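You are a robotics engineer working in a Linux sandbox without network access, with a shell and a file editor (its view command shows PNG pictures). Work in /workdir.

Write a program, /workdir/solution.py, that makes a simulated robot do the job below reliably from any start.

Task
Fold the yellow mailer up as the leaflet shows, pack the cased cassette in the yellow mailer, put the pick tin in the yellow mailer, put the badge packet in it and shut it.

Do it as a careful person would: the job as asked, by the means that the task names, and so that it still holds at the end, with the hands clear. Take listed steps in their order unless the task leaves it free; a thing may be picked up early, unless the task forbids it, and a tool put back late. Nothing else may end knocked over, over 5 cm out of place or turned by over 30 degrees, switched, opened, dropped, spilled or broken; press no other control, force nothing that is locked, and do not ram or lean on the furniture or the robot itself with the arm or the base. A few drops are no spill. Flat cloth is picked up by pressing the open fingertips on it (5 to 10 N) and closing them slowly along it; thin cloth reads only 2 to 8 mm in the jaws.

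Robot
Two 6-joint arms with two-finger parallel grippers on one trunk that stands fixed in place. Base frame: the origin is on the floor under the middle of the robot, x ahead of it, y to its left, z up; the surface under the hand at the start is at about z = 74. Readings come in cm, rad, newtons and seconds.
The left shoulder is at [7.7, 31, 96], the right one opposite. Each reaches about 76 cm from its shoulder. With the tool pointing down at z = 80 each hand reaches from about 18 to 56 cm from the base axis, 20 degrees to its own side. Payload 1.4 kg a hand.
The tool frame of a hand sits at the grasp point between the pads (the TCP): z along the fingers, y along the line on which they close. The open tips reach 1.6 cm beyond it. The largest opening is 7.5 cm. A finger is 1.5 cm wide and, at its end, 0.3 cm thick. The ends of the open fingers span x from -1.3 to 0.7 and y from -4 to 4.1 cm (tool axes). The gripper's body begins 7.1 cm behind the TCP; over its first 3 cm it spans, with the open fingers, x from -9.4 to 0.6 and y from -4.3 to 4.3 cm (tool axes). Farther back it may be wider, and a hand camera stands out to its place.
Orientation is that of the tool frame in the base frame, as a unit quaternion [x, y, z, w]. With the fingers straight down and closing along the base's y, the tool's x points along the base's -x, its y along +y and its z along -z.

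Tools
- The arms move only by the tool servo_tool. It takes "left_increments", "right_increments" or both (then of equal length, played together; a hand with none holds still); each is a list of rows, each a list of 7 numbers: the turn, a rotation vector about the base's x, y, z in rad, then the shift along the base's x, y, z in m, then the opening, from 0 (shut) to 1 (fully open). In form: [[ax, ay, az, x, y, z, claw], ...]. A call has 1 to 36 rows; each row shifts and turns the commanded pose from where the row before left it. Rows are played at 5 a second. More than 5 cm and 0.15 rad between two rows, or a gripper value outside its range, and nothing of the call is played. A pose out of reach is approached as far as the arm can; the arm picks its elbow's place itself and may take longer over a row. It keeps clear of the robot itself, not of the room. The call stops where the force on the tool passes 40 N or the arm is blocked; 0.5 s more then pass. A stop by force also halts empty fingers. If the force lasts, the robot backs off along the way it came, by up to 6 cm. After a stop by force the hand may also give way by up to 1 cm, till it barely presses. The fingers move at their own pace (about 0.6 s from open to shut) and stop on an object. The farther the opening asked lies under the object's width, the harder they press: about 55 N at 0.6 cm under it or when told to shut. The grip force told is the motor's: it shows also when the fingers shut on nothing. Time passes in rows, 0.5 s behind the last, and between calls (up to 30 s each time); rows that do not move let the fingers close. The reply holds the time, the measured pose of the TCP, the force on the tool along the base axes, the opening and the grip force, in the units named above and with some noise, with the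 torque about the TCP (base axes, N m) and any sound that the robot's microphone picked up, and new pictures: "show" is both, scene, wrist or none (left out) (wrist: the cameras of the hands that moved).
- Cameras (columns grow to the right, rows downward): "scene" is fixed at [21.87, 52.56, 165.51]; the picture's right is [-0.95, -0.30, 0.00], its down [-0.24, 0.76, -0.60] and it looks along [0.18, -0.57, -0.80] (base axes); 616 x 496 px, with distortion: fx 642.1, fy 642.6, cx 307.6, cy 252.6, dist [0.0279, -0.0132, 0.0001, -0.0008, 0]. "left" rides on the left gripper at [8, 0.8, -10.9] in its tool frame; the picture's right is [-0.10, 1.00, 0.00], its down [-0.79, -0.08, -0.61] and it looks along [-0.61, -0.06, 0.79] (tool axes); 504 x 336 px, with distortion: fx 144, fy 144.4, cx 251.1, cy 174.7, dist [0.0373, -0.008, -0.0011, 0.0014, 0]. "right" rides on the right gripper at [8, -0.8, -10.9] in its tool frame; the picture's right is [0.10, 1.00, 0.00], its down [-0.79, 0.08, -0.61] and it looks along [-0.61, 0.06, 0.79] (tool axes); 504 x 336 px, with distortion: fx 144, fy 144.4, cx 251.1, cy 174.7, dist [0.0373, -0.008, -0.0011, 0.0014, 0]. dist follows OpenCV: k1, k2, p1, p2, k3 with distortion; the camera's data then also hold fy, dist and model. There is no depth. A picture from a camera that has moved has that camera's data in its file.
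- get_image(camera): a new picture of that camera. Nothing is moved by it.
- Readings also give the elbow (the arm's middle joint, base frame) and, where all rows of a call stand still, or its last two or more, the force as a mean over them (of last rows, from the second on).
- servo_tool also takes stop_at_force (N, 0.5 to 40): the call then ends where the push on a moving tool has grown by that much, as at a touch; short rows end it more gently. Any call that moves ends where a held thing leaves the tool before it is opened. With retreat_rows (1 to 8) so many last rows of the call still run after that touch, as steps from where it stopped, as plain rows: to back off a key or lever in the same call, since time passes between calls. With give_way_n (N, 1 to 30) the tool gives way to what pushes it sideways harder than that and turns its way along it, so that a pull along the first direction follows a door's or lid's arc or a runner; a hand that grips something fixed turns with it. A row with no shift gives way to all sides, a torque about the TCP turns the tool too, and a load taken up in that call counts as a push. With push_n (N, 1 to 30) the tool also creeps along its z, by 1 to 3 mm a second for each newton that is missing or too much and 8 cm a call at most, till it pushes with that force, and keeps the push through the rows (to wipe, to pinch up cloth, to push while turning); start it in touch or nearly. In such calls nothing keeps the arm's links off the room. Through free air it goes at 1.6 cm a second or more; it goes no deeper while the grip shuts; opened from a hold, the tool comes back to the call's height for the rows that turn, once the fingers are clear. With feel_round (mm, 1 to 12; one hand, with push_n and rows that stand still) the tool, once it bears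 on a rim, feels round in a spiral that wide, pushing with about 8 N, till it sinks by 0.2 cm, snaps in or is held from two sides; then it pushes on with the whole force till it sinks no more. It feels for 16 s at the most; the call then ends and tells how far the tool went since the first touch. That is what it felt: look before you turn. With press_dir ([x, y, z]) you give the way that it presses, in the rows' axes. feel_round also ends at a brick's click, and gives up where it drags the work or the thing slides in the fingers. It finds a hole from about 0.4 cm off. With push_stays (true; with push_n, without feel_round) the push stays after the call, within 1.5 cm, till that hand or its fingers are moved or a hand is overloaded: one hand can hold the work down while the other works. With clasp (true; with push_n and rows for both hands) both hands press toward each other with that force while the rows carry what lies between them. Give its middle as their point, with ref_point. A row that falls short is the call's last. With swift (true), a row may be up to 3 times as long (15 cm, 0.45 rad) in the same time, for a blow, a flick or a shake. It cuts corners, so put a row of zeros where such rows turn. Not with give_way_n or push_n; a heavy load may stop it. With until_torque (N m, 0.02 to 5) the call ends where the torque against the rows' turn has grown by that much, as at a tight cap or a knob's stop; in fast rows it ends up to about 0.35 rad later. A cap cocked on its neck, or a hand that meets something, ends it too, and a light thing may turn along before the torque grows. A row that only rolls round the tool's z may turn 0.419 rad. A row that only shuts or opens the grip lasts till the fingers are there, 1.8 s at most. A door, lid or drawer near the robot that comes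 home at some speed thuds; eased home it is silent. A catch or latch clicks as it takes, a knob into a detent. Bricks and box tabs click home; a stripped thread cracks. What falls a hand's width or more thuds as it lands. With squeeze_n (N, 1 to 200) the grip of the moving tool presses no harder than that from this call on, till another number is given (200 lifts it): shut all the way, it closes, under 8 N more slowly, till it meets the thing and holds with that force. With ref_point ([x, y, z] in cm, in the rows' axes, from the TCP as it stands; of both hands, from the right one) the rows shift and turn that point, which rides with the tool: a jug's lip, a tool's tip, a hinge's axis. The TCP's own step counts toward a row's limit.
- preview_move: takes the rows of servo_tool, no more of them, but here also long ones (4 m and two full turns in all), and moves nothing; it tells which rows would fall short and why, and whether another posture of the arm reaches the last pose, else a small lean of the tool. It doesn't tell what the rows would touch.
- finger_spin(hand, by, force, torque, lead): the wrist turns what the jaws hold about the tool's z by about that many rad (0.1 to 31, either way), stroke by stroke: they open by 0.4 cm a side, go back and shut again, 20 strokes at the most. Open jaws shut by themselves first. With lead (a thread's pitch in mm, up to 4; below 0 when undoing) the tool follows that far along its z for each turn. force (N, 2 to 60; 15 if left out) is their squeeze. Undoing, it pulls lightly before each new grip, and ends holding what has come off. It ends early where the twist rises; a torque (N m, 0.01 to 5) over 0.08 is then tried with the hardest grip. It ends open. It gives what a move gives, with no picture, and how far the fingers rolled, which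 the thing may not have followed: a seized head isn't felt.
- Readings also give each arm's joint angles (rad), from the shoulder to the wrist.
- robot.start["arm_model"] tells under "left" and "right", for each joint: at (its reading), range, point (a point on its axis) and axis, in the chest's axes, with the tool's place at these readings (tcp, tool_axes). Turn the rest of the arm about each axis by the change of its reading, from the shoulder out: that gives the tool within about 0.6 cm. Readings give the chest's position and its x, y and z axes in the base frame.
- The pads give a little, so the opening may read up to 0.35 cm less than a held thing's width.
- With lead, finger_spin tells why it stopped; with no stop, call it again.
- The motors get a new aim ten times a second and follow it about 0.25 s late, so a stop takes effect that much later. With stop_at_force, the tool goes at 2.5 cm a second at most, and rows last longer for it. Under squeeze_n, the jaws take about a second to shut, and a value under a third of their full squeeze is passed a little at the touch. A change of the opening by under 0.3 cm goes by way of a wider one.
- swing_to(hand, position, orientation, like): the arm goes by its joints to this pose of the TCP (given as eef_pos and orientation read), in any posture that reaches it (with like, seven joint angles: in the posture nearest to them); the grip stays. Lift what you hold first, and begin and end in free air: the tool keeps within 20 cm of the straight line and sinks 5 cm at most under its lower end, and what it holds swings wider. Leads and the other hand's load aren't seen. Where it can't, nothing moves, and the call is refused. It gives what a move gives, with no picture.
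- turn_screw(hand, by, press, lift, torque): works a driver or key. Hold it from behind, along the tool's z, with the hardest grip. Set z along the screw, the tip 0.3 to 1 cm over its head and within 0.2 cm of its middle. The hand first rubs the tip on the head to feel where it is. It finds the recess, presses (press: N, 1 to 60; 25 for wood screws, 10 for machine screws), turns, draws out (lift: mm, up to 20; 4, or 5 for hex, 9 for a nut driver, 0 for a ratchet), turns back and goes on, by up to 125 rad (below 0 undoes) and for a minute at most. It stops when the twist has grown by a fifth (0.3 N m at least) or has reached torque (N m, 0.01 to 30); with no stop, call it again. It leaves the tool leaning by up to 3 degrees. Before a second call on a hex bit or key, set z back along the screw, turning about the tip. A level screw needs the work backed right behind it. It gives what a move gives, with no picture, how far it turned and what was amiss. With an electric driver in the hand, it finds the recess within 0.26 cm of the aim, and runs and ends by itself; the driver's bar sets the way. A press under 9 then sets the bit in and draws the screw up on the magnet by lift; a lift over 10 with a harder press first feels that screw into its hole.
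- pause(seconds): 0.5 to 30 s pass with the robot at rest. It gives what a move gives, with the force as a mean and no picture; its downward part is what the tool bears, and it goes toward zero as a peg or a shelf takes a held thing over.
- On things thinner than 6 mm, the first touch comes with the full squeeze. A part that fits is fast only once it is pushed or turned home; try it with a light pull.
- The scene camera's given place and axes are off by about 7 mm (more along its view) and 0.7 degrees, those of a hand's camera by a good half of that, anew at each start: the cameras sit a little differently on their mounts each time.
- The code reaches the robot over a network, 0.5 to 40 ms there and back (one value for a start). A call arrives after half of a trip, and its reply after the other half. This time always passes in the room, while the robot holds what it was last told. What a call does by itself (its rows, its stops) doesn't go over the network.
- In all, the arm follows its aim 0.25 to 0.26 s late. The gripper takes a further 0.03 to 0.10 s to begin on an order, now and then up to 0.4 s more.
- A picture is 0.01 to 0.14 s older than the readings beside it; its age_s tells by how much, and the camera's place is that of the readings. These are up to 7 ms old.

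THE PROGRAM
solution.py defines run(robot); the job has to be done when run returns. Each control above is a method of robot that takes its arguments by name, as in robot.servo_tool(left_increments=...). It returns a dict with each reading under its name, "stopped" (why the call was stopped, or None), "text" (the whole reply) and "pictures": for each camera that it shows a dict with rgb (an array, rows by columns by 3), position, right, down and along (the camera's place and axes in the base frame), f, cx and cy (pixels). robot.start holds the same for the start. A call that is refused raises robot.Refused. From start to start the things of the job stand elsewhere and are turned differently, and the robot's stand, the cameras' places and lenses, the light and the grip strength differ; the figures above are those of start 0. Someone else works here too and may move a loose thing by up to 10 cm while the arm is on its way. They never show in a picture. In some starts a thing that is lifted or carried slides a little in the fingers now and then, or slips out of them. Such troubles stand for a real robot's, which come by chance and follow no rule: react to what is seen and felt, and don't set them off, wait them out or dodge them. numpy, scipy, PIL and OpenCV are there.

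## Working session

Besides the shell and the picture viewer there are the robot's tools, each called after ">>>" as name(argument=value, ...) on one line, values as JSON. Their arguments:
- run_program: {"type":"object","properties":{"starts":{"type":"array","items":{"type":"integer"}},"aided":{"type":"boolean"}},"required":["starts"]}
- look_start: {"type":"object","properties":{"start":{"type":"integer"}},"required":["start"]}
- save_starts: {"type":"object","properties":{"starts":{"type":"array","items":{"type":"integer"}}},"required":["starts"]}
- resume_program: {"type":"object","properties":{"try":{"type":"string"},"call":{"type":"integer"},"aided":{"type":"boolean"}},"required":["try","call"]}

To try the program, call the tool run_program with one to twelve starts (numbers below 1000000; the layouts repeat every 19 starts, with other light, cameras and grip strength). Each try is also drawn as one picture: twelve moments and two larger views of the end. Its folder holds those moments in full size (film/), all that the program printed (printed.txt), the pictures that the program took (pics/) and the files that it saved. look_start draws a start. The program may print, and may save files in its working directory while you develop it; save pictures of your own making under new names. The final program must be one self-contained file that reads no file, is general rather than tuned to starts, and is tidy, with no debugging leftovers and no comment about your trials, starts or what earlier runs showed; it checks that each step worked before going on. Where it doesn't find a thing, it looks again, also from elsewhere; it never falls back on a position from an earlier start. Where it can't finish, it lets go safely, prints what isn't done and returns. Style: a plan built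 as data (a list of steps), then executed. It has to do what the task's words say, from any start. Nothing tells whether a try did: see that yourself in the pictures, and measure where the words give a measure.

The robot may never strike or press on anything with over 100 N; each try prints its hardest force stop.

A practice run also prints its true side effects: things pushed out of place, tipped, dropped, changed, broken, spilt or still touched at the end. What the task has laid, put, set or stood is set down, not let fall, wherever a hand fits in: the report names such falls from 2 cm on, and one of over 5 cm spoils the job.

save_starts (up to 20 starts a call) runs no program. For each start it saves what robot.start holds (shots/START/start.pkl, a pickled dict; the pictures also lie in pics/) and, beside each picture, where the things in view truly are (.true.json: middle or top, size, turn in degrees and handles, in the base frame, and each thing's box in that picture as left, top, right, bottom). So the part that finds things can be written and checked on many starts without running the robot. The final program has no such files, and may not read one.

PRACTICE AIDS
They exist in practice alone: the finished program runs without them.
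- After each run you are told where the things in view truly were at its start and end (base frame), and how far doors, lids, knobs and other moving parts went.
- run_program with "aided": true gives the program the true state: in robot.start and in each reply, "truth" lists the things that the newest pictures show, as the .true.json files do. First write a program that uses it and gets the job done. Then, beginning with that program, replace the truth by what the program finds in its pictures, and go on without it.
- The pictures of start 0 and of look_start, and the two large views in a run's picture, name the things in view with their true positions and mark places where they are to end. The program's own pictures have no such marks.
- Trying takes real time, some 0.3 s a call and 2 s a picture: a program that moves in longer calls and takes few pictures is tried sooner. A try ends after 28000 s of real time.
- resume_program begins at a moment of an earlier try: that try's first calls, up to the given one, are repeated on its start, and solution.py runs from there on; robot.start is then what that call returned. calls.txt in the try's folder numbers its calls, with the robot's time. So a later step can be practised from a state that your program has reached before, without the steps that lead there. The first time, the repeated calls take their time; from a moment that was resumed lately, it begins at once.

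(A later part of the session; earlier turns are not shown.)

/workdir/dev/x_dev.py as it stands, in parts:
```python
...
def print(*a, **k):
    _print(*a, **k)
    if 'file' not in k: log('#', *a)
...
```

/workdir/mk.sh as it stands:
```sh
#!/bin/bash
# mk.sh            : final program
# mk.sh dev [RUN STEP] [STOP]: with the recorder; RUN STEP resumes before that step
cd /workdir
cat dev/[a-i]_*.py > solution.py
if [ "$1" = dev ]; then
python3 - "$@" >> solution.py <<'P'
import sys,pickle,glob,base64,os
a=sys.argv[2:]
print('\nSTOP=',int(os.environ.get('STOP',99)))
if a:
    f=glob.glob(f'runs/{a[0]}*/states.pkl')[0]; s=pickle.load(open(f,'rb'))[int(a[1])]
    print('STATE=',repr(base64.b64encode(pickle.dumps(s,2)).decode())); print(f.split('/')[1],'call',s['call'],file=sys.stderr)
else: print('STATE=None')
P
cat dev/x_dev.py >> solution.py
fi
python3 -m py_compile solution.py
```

```bash
cd /workdir && cat dev/e_items.py; ./mk.sh; awk 'length>120{c++} END{print c, "lines over 120"}' solution.py; python3 -m pyflakes solution.py 2>&1 | head; python3 - <<'E'
import re
s=open('/workdir/solution.py').read()
for n in sorted(set(re.findall(r'def (\w+)',s))|set(re.findall(r'^\s*([A-Z_]{3,}) =',s,re.M))):
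    if len(re.findall(r'\b'+n+r'\b',s))<2: print('unused',n)
E
```

```text
# ---------------------------------------------------------------- finding the things to pack

class Item:
    """A box-shaped thing of one colour. Its frame is at its middle, with x along it and y across the grip."""

    def __init__(self, name, side, slot, sizes, hue, coloured):
        """The slot is the item's x in the box; it is coloured from its top down to the given depth."""
        self.name, self.side, self.slot, self.sizes, self.hue, self.coloured = name, side, slot, sizes, hue, coloured
        self.size, self.pose = np.array(sizes[0]), None
        self.stuck = self.lifted = self.packed = False

    def footprint(self, pose, along, across):
        """Points that cover the item at a pose, with these margins."""
        half = self.size[:2] / 2 + (along, across)
        return carry(pose, [(*(half * shares), 0) for shares in product(np.linspace(-1, 1, 7), repeat=2)])

    def covers(self, points, margin):
        return (abs(carry(invert(self.pose), points)[..., :2]) < self.size[:2] / 2 + margin).all(-1)

    def hides(self, points, eye):
        """Which points of the table the item hides from an eye."""
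        return np.any([self.covers(points + (eye - points) * height / (eye[2] - TABLE), 0.6)
                       for height in np.arange(1.0, self.size[2] + 1)], axis=0)

    def mask(self, view):
        hue, saturation, value = np.moveaxis(view.hsv, 2, 0)
        centre, width, vivid = self.hue
        vivid = np.where(view.layers[..., 2] < 400, 0.35, vivid)        # the robot's grey can be tinted
        mask = ((abs(wrap(hue - centre)) < width) & (saturation > vivid) & (value > 0.16)).astype(np.uint8)
        for contour in cv2.findContours(mask, cv2.RETR_EXTERNAL, cv2.CHAIN_APPROX_SIMPLE)[0]:
            cv2.drawContours(mask, [contour], 0, 1, cv2.FILLED)
        return cv2.morphologyEx(mask, cv2.MORPH_CLOSE, np.ones((3, 3), np.uint8)) > 0

    def area_in_box(self, view, box, reach):
        """How many square cm of the item's colour a picture shows in the box, from its front wall to this y."""
        rows, columns = np.nonzero(self.mask(view))
        if not len(rows):
            return 0.0
        eye, rays = carry(invert(box), view.eye), view.rays(np.c_[columns, rows])
        local = rays @ box[:3, :3]
        rim, floor = ((z - eye[2]) / np.minimum(local[:, 2:], -1e-3) for z in (7.4, 1.9))
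        inside = (abs(eye + rim * local)[:, :2] < (8.4, 5.8)).all(1) & ((eye + floor * local)[:, 1] < reach)
        return np.sum(((floor[:, 0] / view.lens[0, 0]) ** 2 * (rays @ view.pose[:3, 2]) ** 3)[inside])

    def evidence(self, view, mask, centre):
        """Rays through the pixels round a place that neither robot nor card hides, and which have the item's colour."""
        distance = np.linalg.norm(centre - view.eye)
        corners = view.pixels(centre + 0.62 * self.size[0] * np.array(list(product((-1, 1), repeat=3))))
        corners = corners[corners[:, 0] > -5e3]
        if len(corners) < 4:
            return np.zeros((0, 3)), np.zeros(0, bool)
        low, high = (np.clip(edge, 0, mask.shape[::-1]).astype(int) for edge in (corners.min(0), corners.max(0)))
        stride = 1 + int(np.sqrt(np.prod(high - low) / 4000))
        rows, columns = np.mgrid[low[1]:high[1]:stride, low[0]:high[0]:stride].reshape(2, -1)
        yellow, _, clear = view.layers[rows, columns].T
        shown = (clear > distance + 3) & (yellow < 0.5) | mask[rows, columns]
        rows, columns = rows[shown], columns[shown]
        rays = view.rays(np.c_[columns, rows]) if len(rows) else np.zeros((0, 3))
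        near = np.linalg.norm(np.cross(rays, centre - view.eye), axis=1) < 0.5 * self.size[0] + 3.5
        return rays[near], mask[rows, columns][near]

    def overlap(self, pose, samples):
        """Intersection over union of the item's silhouettes and its colour."""
        high = self.size / 2
        low = np.r_[-high[:2], high[2] - min(self.coloured, self.size[2])]
        shared, total = 0, 0
        for eye, rays, coloured in samples:
            origin, local = carry(invert(pose), eye), rays @ pose[:3, :3] + 1e-9
            a, b = (low - origin) / local, (high - origin) / local
            enter = np.minimum(a, b)
            hit = enter.max(1) < np.maximum(a, b).min(1)
            counted = ~(hit & (enter.argmax(1) == 2) & (self.size[2] > self.size[1]))
            shared += np.sum(hit & coloured & counted)
            total += np.sum((hit | coloured) & counted)
        return shared / (total + 40)

    def fit(self, views, pose, turns=(0,)):
        """Shifts and turns a pose till the silhouettes match; returns the match and the pose."""
        samples = [(view.eye, *self.evidence(view, self.mask(view), pose[:3, 3])) for view in views]
        moves = [sign * move for move in np.diag([1, 1, 0, 0, 0, 0.2])[[0, 1, 5]] for sign in (1, -1)]
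        results = []
        for angle in turns:
            best = pose @ frame(rotation=turn(Z, angle))
            match, step = self.overlap(best, samples), 1.0
            while step > 0.06:
                trials = [best @ nudge(step * move) for move in moves]
                matches = [self.overlap(trial, samples) for trial in trials]
                if max(matches) > match:
                    match, best = max(matches), trials[np.argmax(matches)]
                else:
                    step /= 2
            results.append((match, best))
        return max(results, key=lambda result: result[0])

    def search(self, views):
        """Looks over the item's side of the table for it, resting any way it can; returns the best match."""
        best = (0.0, None, self.size)
        for size in self.sizes:
            self.size, places = np.array(size), []
            for view in views:
                _, _, stats, centres = cv2.connectedComponentsWithStats(self.mask(view).astype(np.uint8))
                for area, ray in zip(stats[1:, 4], view.rays(centres)[1:]):
                    distance = (TABLE + size[2] / 2 - view.eye[2]) / min(ray[2], -1e-3)
                    place = view.eye + distance * ray
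                    extent = area * (distance / view.lens[0, 0]) ** 2 * (ray @ view.pose[:3, 2]) ** 3
                    if area > 25 and 3 < extent < 130 and 12 < place[0] < 85 and -60 < SIDES[self.side] * place[1] < 15:
                        places.append((extent, place))
            tried = []
            for _, place in sorted(places, key=lambda entry: -entry[0]):
                if len(tried) < 4 and all(np.linalg.norm(place - other) > 3 for other in tried):
                    tried.append(place)
                    found = (*self.fit(views, frame(place), (0, 45, 90, 135)), self.size)
                    best = max(best, found, key=lambda entry: entry[0])
        match, self.pose, self.size = best
        return match


def things_to_pack():
    return [Item("cased cassette", "right", -1.5, [(10.9, 1.7, 6.9), (10.9, 6.9, 1.7)], (200, 22, 0.19), 7),
            Item("pick tin", "left", 3.2, [(7.1, 4.7, 1.6)], (-6, 16, 0.27), 0.6),
            Item("badge packet", "left", -3.1, [(7.0, 5.0, 1.6)], (145, 53, 0.13), 7)]


# ---------------------------------------------------------------- free room on the table

class Room:
    """A map, in cells of half a cm, of where the table is free of everything but the things of the job."""

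    CELL, CORNER, SHAPE = 0.5, np.array([10.0, -60.0]), (160, 240)

    def __init__(self, views, mailer, items):
        ground = np.dstack([*np.mgrid[:self.SHAPE[0], :self.SHAPE[1]] * self.CELL + self.CORNER[:, None, None],
                            np.full(self.SHAPE, TABLE)])
        busy, seen = 0, 0
        for view in views:
            pixels, distance = view.pixels(ground), np.linalg.norm(ground - view.eye, axis=2)
            layers, hsv = view.sample(pixels), view.sample(pixels, view.hsv)
            hidden = np.any([item.hides(ground, view.eye) for item in items], axis=0) | (layers[..., 2] < distance)
            shown = cv2.erode((~hidden).astype(np.uint8), np.ones((5, 5), np.uint8))
            contrast = cv2.morphologyEx(layers[..., 1], cv2.MORPH_GRADIENT, np.ones((3, 3), np.uint8))
            weight = shown * (view.lens[0, 0] / distance) ** 2 * (view.eye[2] - TABLE) / distance
            busy, seen = busy + weight * ((contrast > 0.13) | (hsv[..., 1] > 0.3)), seen + weight
        plain = (seen > 0) & (busy < 0.5 * seen)
        blank = mailer.covers(carry(invert(mailer.pose), ground))
        ours = blank | np.any([item.covers(ground, 1.0) for item in items], axis=0)
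        ours = cv2.dilate(ours.astype(np.uint8), np.ones((7, 7), np.uint8)) > 0
        free = cv2.morphologyEx((plain | ours).astype(np.uint8), cv2.MORPH_OPEN, np.ones((5, 5), np.uint8))
        labels = cv2.connectedComponents(free, connectivity=4)[1]
        free = labels == np.bincount(labels[blank]).argmax()
        first = free.argmax(0)[free.any(0)]
        # The table's right edge shows poorly and its near edge may be hidden, so what the things stand on is trusted.
        nearest, self.right, _ = np.vstack([item.footprint(item.pose, 0.3, 0.3) for item in items]).min(0)
        self.near = min(nearest, self.CORNER[0] + self.CELL * np.median(first))
        self.free = free & (ground[..., 0] >= self.near)

    def is_free(self, points):
        cells = np.round((points[..., :2] - self.CORNER) / self.CELL).astype(int)
        cells = np.clip(cells, 0, np.array(self.SHAPE) - 1)
        return self.free[cells[..., 0], cells[..., 1]]

    def far(self, y):
        """How far ahead the table is free over the width of the lid."""
        xs = np.arange(45, 89, self.CELL)
        free = self.is_free(np.dstack(np.meshgrid(xs, y + np.arange(-9, 10))))
        return xs[np.argmax(np.r_[free.mean(0)[:-1] < 0.7, True])]
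20 lines over 120
python3.13: No module named pyflakes
```

```bash
cd /workdir && ./mk.sh && wc -l solution.py && awk 'length>120 {print FILENAME": "FNR": "$0}' dev/[a-i]_*.py && head -30 dev/a_kin.py
```

```text
2204 solution.py
dev/b_move.py: 118:             starts = {side: rows[side][-1] if rows[side] else (self.command[side], self.opening[side]) for side in paths}
dev/b_move.py: 137:             snapped = "left the tool" in stopped and all(self.opening[side] for side in paths if f"{side} hand" in stopped)
dev/f_job.py: 123:         """Poses in the world that lead to a goal, as far out from the box as they need to be; None if there are none."""
dev/f_job.py: 130:             poses = [blend(a, b, 1 - along / length) for a, b, length in legs for along in np.arange(0, length - 0.1, 4)]
dev/f_job.py: 174:             self.move({side: [(frame(leads[side]) @ path[index], self.hands.opening[side])] for side, path in paths.items()},
dev/f_job.py: 180:                 leads[side] = next((lead * share for share in (1, 0.75, 0.5) if self.reaches(side, frame(lead * share) @ ahead)), 0 * lead)
dev/g_items.py: 11:     for x, aside, height, yaw, lean, toward in [(38, 12, 15, 0, 10, 0), (42, 17, 14, 0, 55, 90), (32, 15, 15, 70, 10, 0),
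dev/g_items.py: 13:         job.move({side: [(put((x, middle - sign * aside, TABLE + height), attitude(sign * yaw, lean, sign * toward)), JAWS)]
dev/g_items.py: 45:     """Hooks the shut fingers behind a flat item and slides it toward the arm. Rolled on its side, the hand reaches farthest."""
dev/g_items.py: 86:                 and (job.packing or not job.mailer.covers(carry(invert(job.mailer.pose), item.footprint(place, 0, 0))).any())
dev/g_items.py: 211:         choices = [(sign * x, y, lean) for lean in (0, 15, 30) for x, y in ((12, 0), (10, 6), (16, 0), (10, -5), (9, 12))]
dev/g_items.py: 212:         spots[side] = job.easiest(side, choices, lambda spot: [raised(pose, z) for pose in path_for(*spot) for z in (0, 12)])
dev/g_items.py: 248:     tool = put((-grasp.short, 0, height - item.size[2] / 2), attitude(*np.array([grasp.skew * skewed, grasp.lean, grasp.skew * skewed])))
dev/h_fold.py: 19:     """One hand holds the blank; a finger of the other works the ear's edge up, slips under it and lays it right over."""
dev/h_fold.py: 177:     job.go("left", *[(job.towards(place, min(1, (angle - first) / (115 - first))) @ hand(angle, angle, 0, sink=0.2 + angle / 150)[0], 0)
dev/h_fold.py: 240:     job.go("right", *[(job.towards(place, share) @ with_back_wall(job, tool, start + share * (95 - start), 9 * share), 0)
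dev/h_fold.py: 276:     job.go(side, wall_hand(side, 26, 1.3, 32, 0), wall_hand(side, 24, 1.2, 40, 0), wall_hand(side, 21.8, 1.4, 46, 0), step=1.5)
dev/h_fold.py: 570:     for values in ((-4.1, 10.4, 22, 5.6), (-4.2, 9.4, 27, 5.3), (-4.4, 8.4, 32, 5.2), (-4.7, 8.3, 22, 5.3), (-5, 8.3, 12, 5.5)):
dev/i_plan.py: 31:     Step("fold the right front ear in", fold_front_ear, front_ear_stands, ("right",), {"right front ear": (45, -20, 130)}),
dev/i_plan.py: 33:     Step("roll the left wall in", roll_wall, wall_is_rolled, ("left",), {"back wall": (45, 20, 95), **sprung_wall("left")}),
import re
from collections import namedtuple
from contextlib import suppress
from itertools import islice, product

import cv2
import numpy as np
from scipy.spatial.transform import Rotation

# Lengths are in cm. Angles are in degrees, except for joint angles and rotation vectors.
TABLE = 74.0
JAWS = 7.5
SIDES = {"right": 1, "left": -1}
OTHER = {"right": "left", "left": "right"}
X, Y, Z = np.eye(3)


# ---------------------------------------------------------------- geometry

def unit(v):
    v = np.asarray(v, float)
    return v / np.linalg.norm(v)


def spin(vector):
    return cv2.Rodrigues(np.asarray(vector, float))[0]


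def spin_vector(matrix):
    return Rotation.from_matrix(matrix).as_rotvec()
```

```bash
cd /workdir && cat dev/b_move.py dev/f_job.py
```

```text
# ---------------------------------------------------------------- moving

class Trouble(Exception):
    """A step did not work out."""


class Hands:
    """Both arms: their commanded poses, their readings, and moves given as true poses."""

    CORNERS = np.array([*product((-9.4, 0.6), (-4.3, 4.3), (-7.1, -10)), *product((6.7, 9.3), (-2, 2), (-9.6, -12.2)),
                        *product((-7.4, -1.4), (-3, 3), [-20])])

    def __init__(self, robot):
        self.robot = robot
        self.reading = robot.start
        chest = np.array(robot.start["chest position"])
        self.arm = {side: Kinematics(robot.start["arm_model"][side], chest) for side in SIDES}
        self.command = {side: self.read_pose(side) for side in SIDES}
        self.aim = dict(self.command)
        self.opening = {side: JAWS for side in SIDES}
        self.clicks = 0

    def listen(self, reply):
        """Counts the clicks that a reply tells of, and hands it on."""
        self.clicks += sum(line.count("click") for line in reply["text"].splitlines() if "heard" in line)
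        return reply

    def read_pose(self, side):
        rotation = Rotation.from_quat(self.reading[side + "_orientation"]).as_matrix()
        return frame(self.reading[side + "_eef_pos"], rotation)

    def pose(self, side):
        return self.arm[side].actual(self.read_pose(side))

    def force(self, side):
        return np.array(self.reading[side + "_force"])

    def width(self, side):
        return self.reading[side + "_gripper_width"]

    def reaches(self, side, *poses):
        """Whether the arm gets to all these poses with the hand clear of the table and of the robot's shelf."""
        for pose in poses:
            x, y, z = carry(pose, self.CORNERS).T
            if z.min() < TABLE + 0.8 or np.any((x < 17.5) & (abs(y) < 48) & (z < 88)):
                return False
            arm = self.arm[side]
            if arm.solve(pose)[1] < 0 or arm.solve(arm.command_for(pose))[1] < 0.05:
                return False
        return True

    @staticmethod
    def row(start, end, opening):
        step = gap(start, end)
        return [*map(float, np.r_[step[3:], step[:3] / 100, np.clip(opening / JAWS, 0, 1)])]

    def play(self, rows, **options):
        """Sends each hand's rows of (command pose, opening); returns why and in which row the arms stopped early."""
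        for first in range(0, len(next(iter(rows.values()))), 36):
            increments = {}
            for side in rows:
                increments[side + "_increments"] = []
                for pose, opening in rows[side][first:first + 36]:
                    increments[side + "_increments"].append(self.row(self.command[side], pose, opening))
                    self.command[side], self.opening[side] = pose, opening
            self.reading = self.listen(self.robot.servo_tool(**increments, **options))
            stopped = self.reading["stopped"]
            if stopped:
                number = re.search(r"row (\d+)", stopped)
                row = first + (int(number[1]) - 1 if number else 0)
                self.opening.update({side: path[min(row, len(path) - 1)][1] for side, path in rows.items()})
                self.take_up()
                return stopped, row
            short = {side: np.linalg.norm(gap(self.read_pose(side), self.command[side]) * (1, 1, 1, 12, 12, 12))
                     for side in rows if f"{side} hand out of reach" in self.reading["text"]}
            if short:
                self.take_up(*short)
                if max(short.values()) > 3:
                    return f"fell short with the {max(short, key=short.get)} hand", first
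        return None, None

    def gets_along(self, paths):
        """Whether the robot would take the hands along paths, as given to move, without the arms meeting."""
        rows = {}
        for side, path in paths.items():
            commands = [self.command[side], *[self.arm[side].command_for(pose) for pose, _ in path]]
            rows[side + "_increments"] = [self.row(a, b, self.opening[side]) for a, b in zip(commands, commands[1:])]
        return "fall short" not in self.robot.preview_move(**rows)["text"]

    def reset(self, side):
        """Makes the robot's commanded pose the one noted here, which a stop may have parted."""
        position, orientation = self.command[side][:3, 3], Rotation.from_matrix(self.command[side][:3, :3]).as_quat()
        with suppress(self.robot.Refused):
            self.reading = self.listen(self.robot.swing_to(
                hand=side, position=position.tolist(), orientation=orientation.tolist(),
                like=list(self.reading[side + "_joint angles"])))

    def take_up(self, *sides):
        """After a stop: commands the hands to stay where they are."""
        for side in sides or SIDES:
            self.command[side] = self.read_pose(side)
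            self.reset(side)

    def wait(self, seconds):
        """Lets time pass. A stop takes the pressure off both hands, so they then press again."""
        self.reading = self.listen(self.robot.pause(seconds=seconds))
        if self.reading["stopped"]:
            self.take_up()
            self.move({side: [(self.aim[side], self.opening[side])] for side in SIDES}, step=0.7)

    def move(self, paths, step=4.0, rest=0, resumes=3, exact=True, **options):
        """Moves hands together along straight legs through their lists of (true pose, opening).
        A move that need not be exact may cut across what is out of reach."""
        rows, aims, legs = {side: [] for side in paths}, dict(self.aim), []
        for leg in range(max(len(path) for path in paths.values())):
            goals = {side: path[min(leg, len(path) - 1)] for side, path in paths.items()}
            starts = {side: rows[side][-1] if rows[side] else (self.command[side], self.opening[side]) for side in paths}
            ends = {side: self.arm[side].command_for(goals[side][0]) for side in paths}
            spans = [gap(starts[side][0], ends[side]) for side in paths]
            count = max(max(np.linalg.norm(s[:3]) / step, np.linalg.norm(s[3:]) / 0.13) for s in spans)
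            count = max(1, int(np.ceil(count - 0.1)))
            legs += [leg] * count
            for side, (goal, opening) in goals.items():
                start, before = starts[side]
                rows[side] += [(blend(start, ends[side], share), before + share * (opening - before))
                               for share in np.arange(1, count + 1) / count]
                aims[side] = goal
        for side in rows:
            for pose, _ in rows[side]:
                if exact and self.arm[side].solve(pose)[1] < -0.05:
                    raise Trouble(f"the {side} hand cannot reach {pose[:3, 3].round()}")
        self.aim = aims
        stopped, row = self.play({side: rows[side] + rows[side][-1:] * rest for side in rows}, **options)
        if stopped:
            # Card that snaps out from between open fingers ends a call, though nothing was meant to be held.
            snapped = "left the tool" in stopped and all(self.opening[side] for side in paths if f"{side} hand" in stopped)
            if not (snapped and resumes):
                raise Trouble(f"the arms {stopped}")
            leg = legs[min(row, len(legs) - 1)]
            left = {side: paths.get(side, [])[leg:] or [(aims[side], self.opening[side])] for side in SIDES}
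            self.aim = {side: self.pose(side) for side in SIDES}
            self.move(left, step, rest, resumes - 1, exact, **options)


# ---------------------------------------------------------------- the job at hand

WORLD = np.eye(4)

# Opposite corners of the folded tray, of its upright lid with the wings, and of the tuck flap.
OPEN_BOX = [((-9.6, -6.6, 0), (9.6, 6.8, 7.8)), ((-14.7, 6.3, 8), (14.7, 7.8, 18.6)), ((-8, 7, 18), (8, 8.8, 26))]


def put(point, rotation, aside=0.0, depth=1.6):
    """The pose of a tool so turned whose fingertip, this far aside of its middle, is at the point."""
    return frame(np.asarray(point) - rotation @ [0.05, aside, depth], rotation)


def leaning(x, y, z, lean=0):
    """In the mailer's frame: fingertips at a point, with the hand's back and its lean toward the lid."""
    return put((x, y, z), attitude(90, lean, 90))


def raised(pose, height):
    return frame((0, 0, height)) @ pose


def backed(pose, distance):
    return pose @ frame((0, 0, -distance))


def squared(x, y):
    """The mailer's pose at a place on the table, with its lid away from the robot."""
    return frame((x, y, TABLE), turn(Z, -90))


class Job:
    """The robot and what it knows. Paths are lists of (tool pose, opening), by default in the mailer's frame."""

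    def __init__(self, robot):
        self.robot = robot
        self.hands = Hands(robot)
        self.mailer = Mailer(self.hands)
        self.items = {item.name: item for item in things_to_pack()}
        self.room = None
        self.middle = -4.0
        self.packing = False
        self.unsure = {}

    @property
    def folds(self):
        return self.mailer.folds

    @property
    def box(self):
        """The pose of the box while it stands open to be packed."""
        return self.mailer.pose if self.packing else None

    def loose(self, but):
        """The items still on the table, but for one."""
        return [item for item in self.items.values() if item is not but and not item.packed]

    def views(self, *cameras):
        return [self.mailer.view(camera, self.robot.get_image(camera=camera)["pictures"][camera])
                for camera in cameras or ("scene", *SIDES)]

    def expect(self, name, angle, low, high):
        """Notes that a fold is about to change, so that the next look measures it."""
        self.folds[name], self.unsure[name] = angle, (low, high)

    def look(self, doubt=1.0):
        views = self.views()
        if not self.mailer.track(views, doubt, self.unsure):
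            raise Trouble("the mailer does not look as expected")
        self.unsure = {}
        return views

    def in_world(self, paths, base=None):
        base = self.mailer.pose if base is None else base
        return {side: [(base @ pose, opening) for pose, opening in path] for side, path in paths.items()}

    def move(self, paths, base=None, **options):
        self.hands.move(self.in_world(paths, base), **options)

    def gets_along(self, paths):
        return self.hands.gets_along(self.in_world(paths))

    def go(self, side, *path, **options):
        self.move({side: path}, **options)

    def aim(self, side):
        return invert(self.mailer.pose) @ self.hands.aim[side]

    def grip(self, side, opening, **options):
        self.go(side, (self.aim(side), opening), **options)

    def rise(self, side, height=12):
        """Takes a hand straight up to at least this height over the table."""
        now = self.aim(side)
        if now[2, 3] < height - 1:
            self.go(side, (raised(now, height - now[2, 3]), self.hands.opening[side]))

    def pinch(self, side, low, high, **options):
        """Shuts the fingers and makes sure that they hold something of about this thickness."""
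        self.grip(side, 0, rest=2, **options)
        self.check_hold(side, low, high)

    def check_hold(self, side, low, high):
        if not low < self.hands.width(side) < high:
            raise Trouble(f"the {side} fingers read {self.hands.width(side):.1f} cm")

    def reaches(self, side, *poses):
        return self.hands.reaches(side, *[self.mailer.pose @ pose for pose in poses])

    def is_clear(self, side, poses, box, opening=JAWS):
        """Whether a hand, with a thing in it, gets to these poses in the world and keeps off the open box, if any."""
        def clearance(pose):
            balls = np.r_[arm_balls(self.hands.arm[side], pose, opening), [[*pose[:3, 3], min(4, opening)]]]
            points = carry(invert(box), balls[:, :3])
            return min((np.linalg.norm(points - np.clip(points, *corners), axis=1) - balls[:, 3]).min()
                       for corners in OPEN_BOX)

        return self.hands.reaches(side, *poses) and (box is None or all(clearance(pose) > 0.7 for pose in poses))

    def way_round(self, side, start, goal, box):
        """Poses in the world that lead to a goal, as far out from the box as they need to be; None if there are none."""
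        if box is None:
            return [goal]
        outward = SIDES[side] * box[:3, 0]
        for distance in (-99, 23, 28, 33):
            way = [frame(outward * max(0, distance - outward @ (pose - box)[:3, 3])) @ pose for pose in (start, goal)]
            legs = [(a, b, np.linalg.norm(gap(a, b) * (1, 1, 1, 9, 9, 9))) for a, b in zip([start, *way], [*way, goal])]
            poses = [blend(a, b, 1 - along / length) for a, b, length in legs for along in np.arange(0, length - 0.1, 4)]
            if self.is_clear(side, poses, box):
                return [*way, goal]
        return None

    def travel(self, side, goal, opening, **options):
        """Takes a hand to a pose in the world, round the box if that is in the way."""
        way = self.way_round(side, self.hands.aim[side], goal, self.box) or [goal]
        self.go(side, *[(pose, opening) for pose in way], base=WORLD, **options)

    def easiest(self, side, choices, poses_for):
        """The first choice whose poses are all in reach."""
        for choice in choices:
            if self.reaches(side, *poses_for(choice)):
                return choice
        raise Trouble(f"the work is out of the {side} hand's reach")

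    def towards(self, place, share=1.0):
        """The motion, in the mailer's frame, that takes the mailer this share of the way to a place."""
        return invert(self.mailer.pose) @ blend(self.mailer.pose, place, share)

    def hold_down(self, side, x, y, lean, opening, depth, force=None):
        """Presses the fingertips on card that lies on the table, leaning the hand as far as its reach needs.
        The hand is sent this deep below the card, or till it presses with the force."""
        def hand(z, lean, aside):
            return put((x, y, z), attitude(90, lean, 90 + SIDES[side] * aside))

        choices = product([*range(lean, 50, 5), *range(lean - 5, -1, -5)], (0, 35))
        choice = self.easiest(side, choices, lambda choice: [hand(z, *choice) for z in (12, -depth)])
        self.go(side, (hand(12, *choice), opening), (hand(1.5, *choice), opening))
        for share in (0.6, 0.7, 0.8, 0.9, 1) if force else [1]:
            self.go(side, (hand(CARD - share * depth, *choice), opening), step=0.7)
            if force and self.hands.force(side)[2] > force:
                break

    def miss(self, side, pose):
        """The shift, in the mailer's frame, from where the tool is to a pose."""
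        return pose[:3, 3] - carry(invert(self.mailer.pose), self.hands.pose(side)[:3, 3])

    def drag(self, paths, extra=6, limit=7.0):
        """Slides pressed fingertips along paths, leading each hand by as much as friction holds it back."""
        leads = dict.fromkeys(paths, np.zeros(3))
        last = len(next(iter(paths.values()))) - 1
        for index in [*range(last), *[last] * extra]:
            self.move({side: [(frame(leads[side]) @ path[index], self.hands.opening[side])] for side, path in paths.items()},
                      step=1.0)
            misses = {side: self.miss(side, path[index]) * (1, 1, 0) for side, path in paths.items()}
            for side, path in paths.items():
                lead = np.clip(leads[side] + 0.7 * misses[side], -limit, limit)
                ahead = raised(path[min(index + 1, last)], 1)
                leads[side] = next((lead * share for share in (1, 0.75, 0.5) if self.reaches(side, frame(lead * share) @ ahead)), 0 * lead)
            if index == last and np.abs(list(misses.values())).max() < 0.5:
                break
        self.move({side: [(path[-1], self.hands.opening[side])] for side, path in paths.items()})

    def stand_by(self, *sides):
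        """Takes hands up and out to the sides, from where their cameras see the work."""
        paths = {}
        for side in sides or SIDES:
            now, opening = self.hands.aim[side], self.hands.opening[side]
            home = put((34, self.middle - SIDES[side] * 21, TABLE + 17), attitude(0, 20, 0))
            rise = max(0, TABLE + 13 - now[2, 3])
            ways = [frame(now[:3, 3] + rise * Z, blend(now, home, share)[:3, :3]) for share in (0, 0.25, 0.5, 1)]
            up = next((way for way in ways if self.hands.reaches(side, way)), home)
            way = self.way_round(side, up, home, self.box) or [home]
            paths[side] = [(up, opening), *[(pose, 4) for pose in way]]
        self.move(paths, WORLD, exact=False, squeeze_n=200)
```

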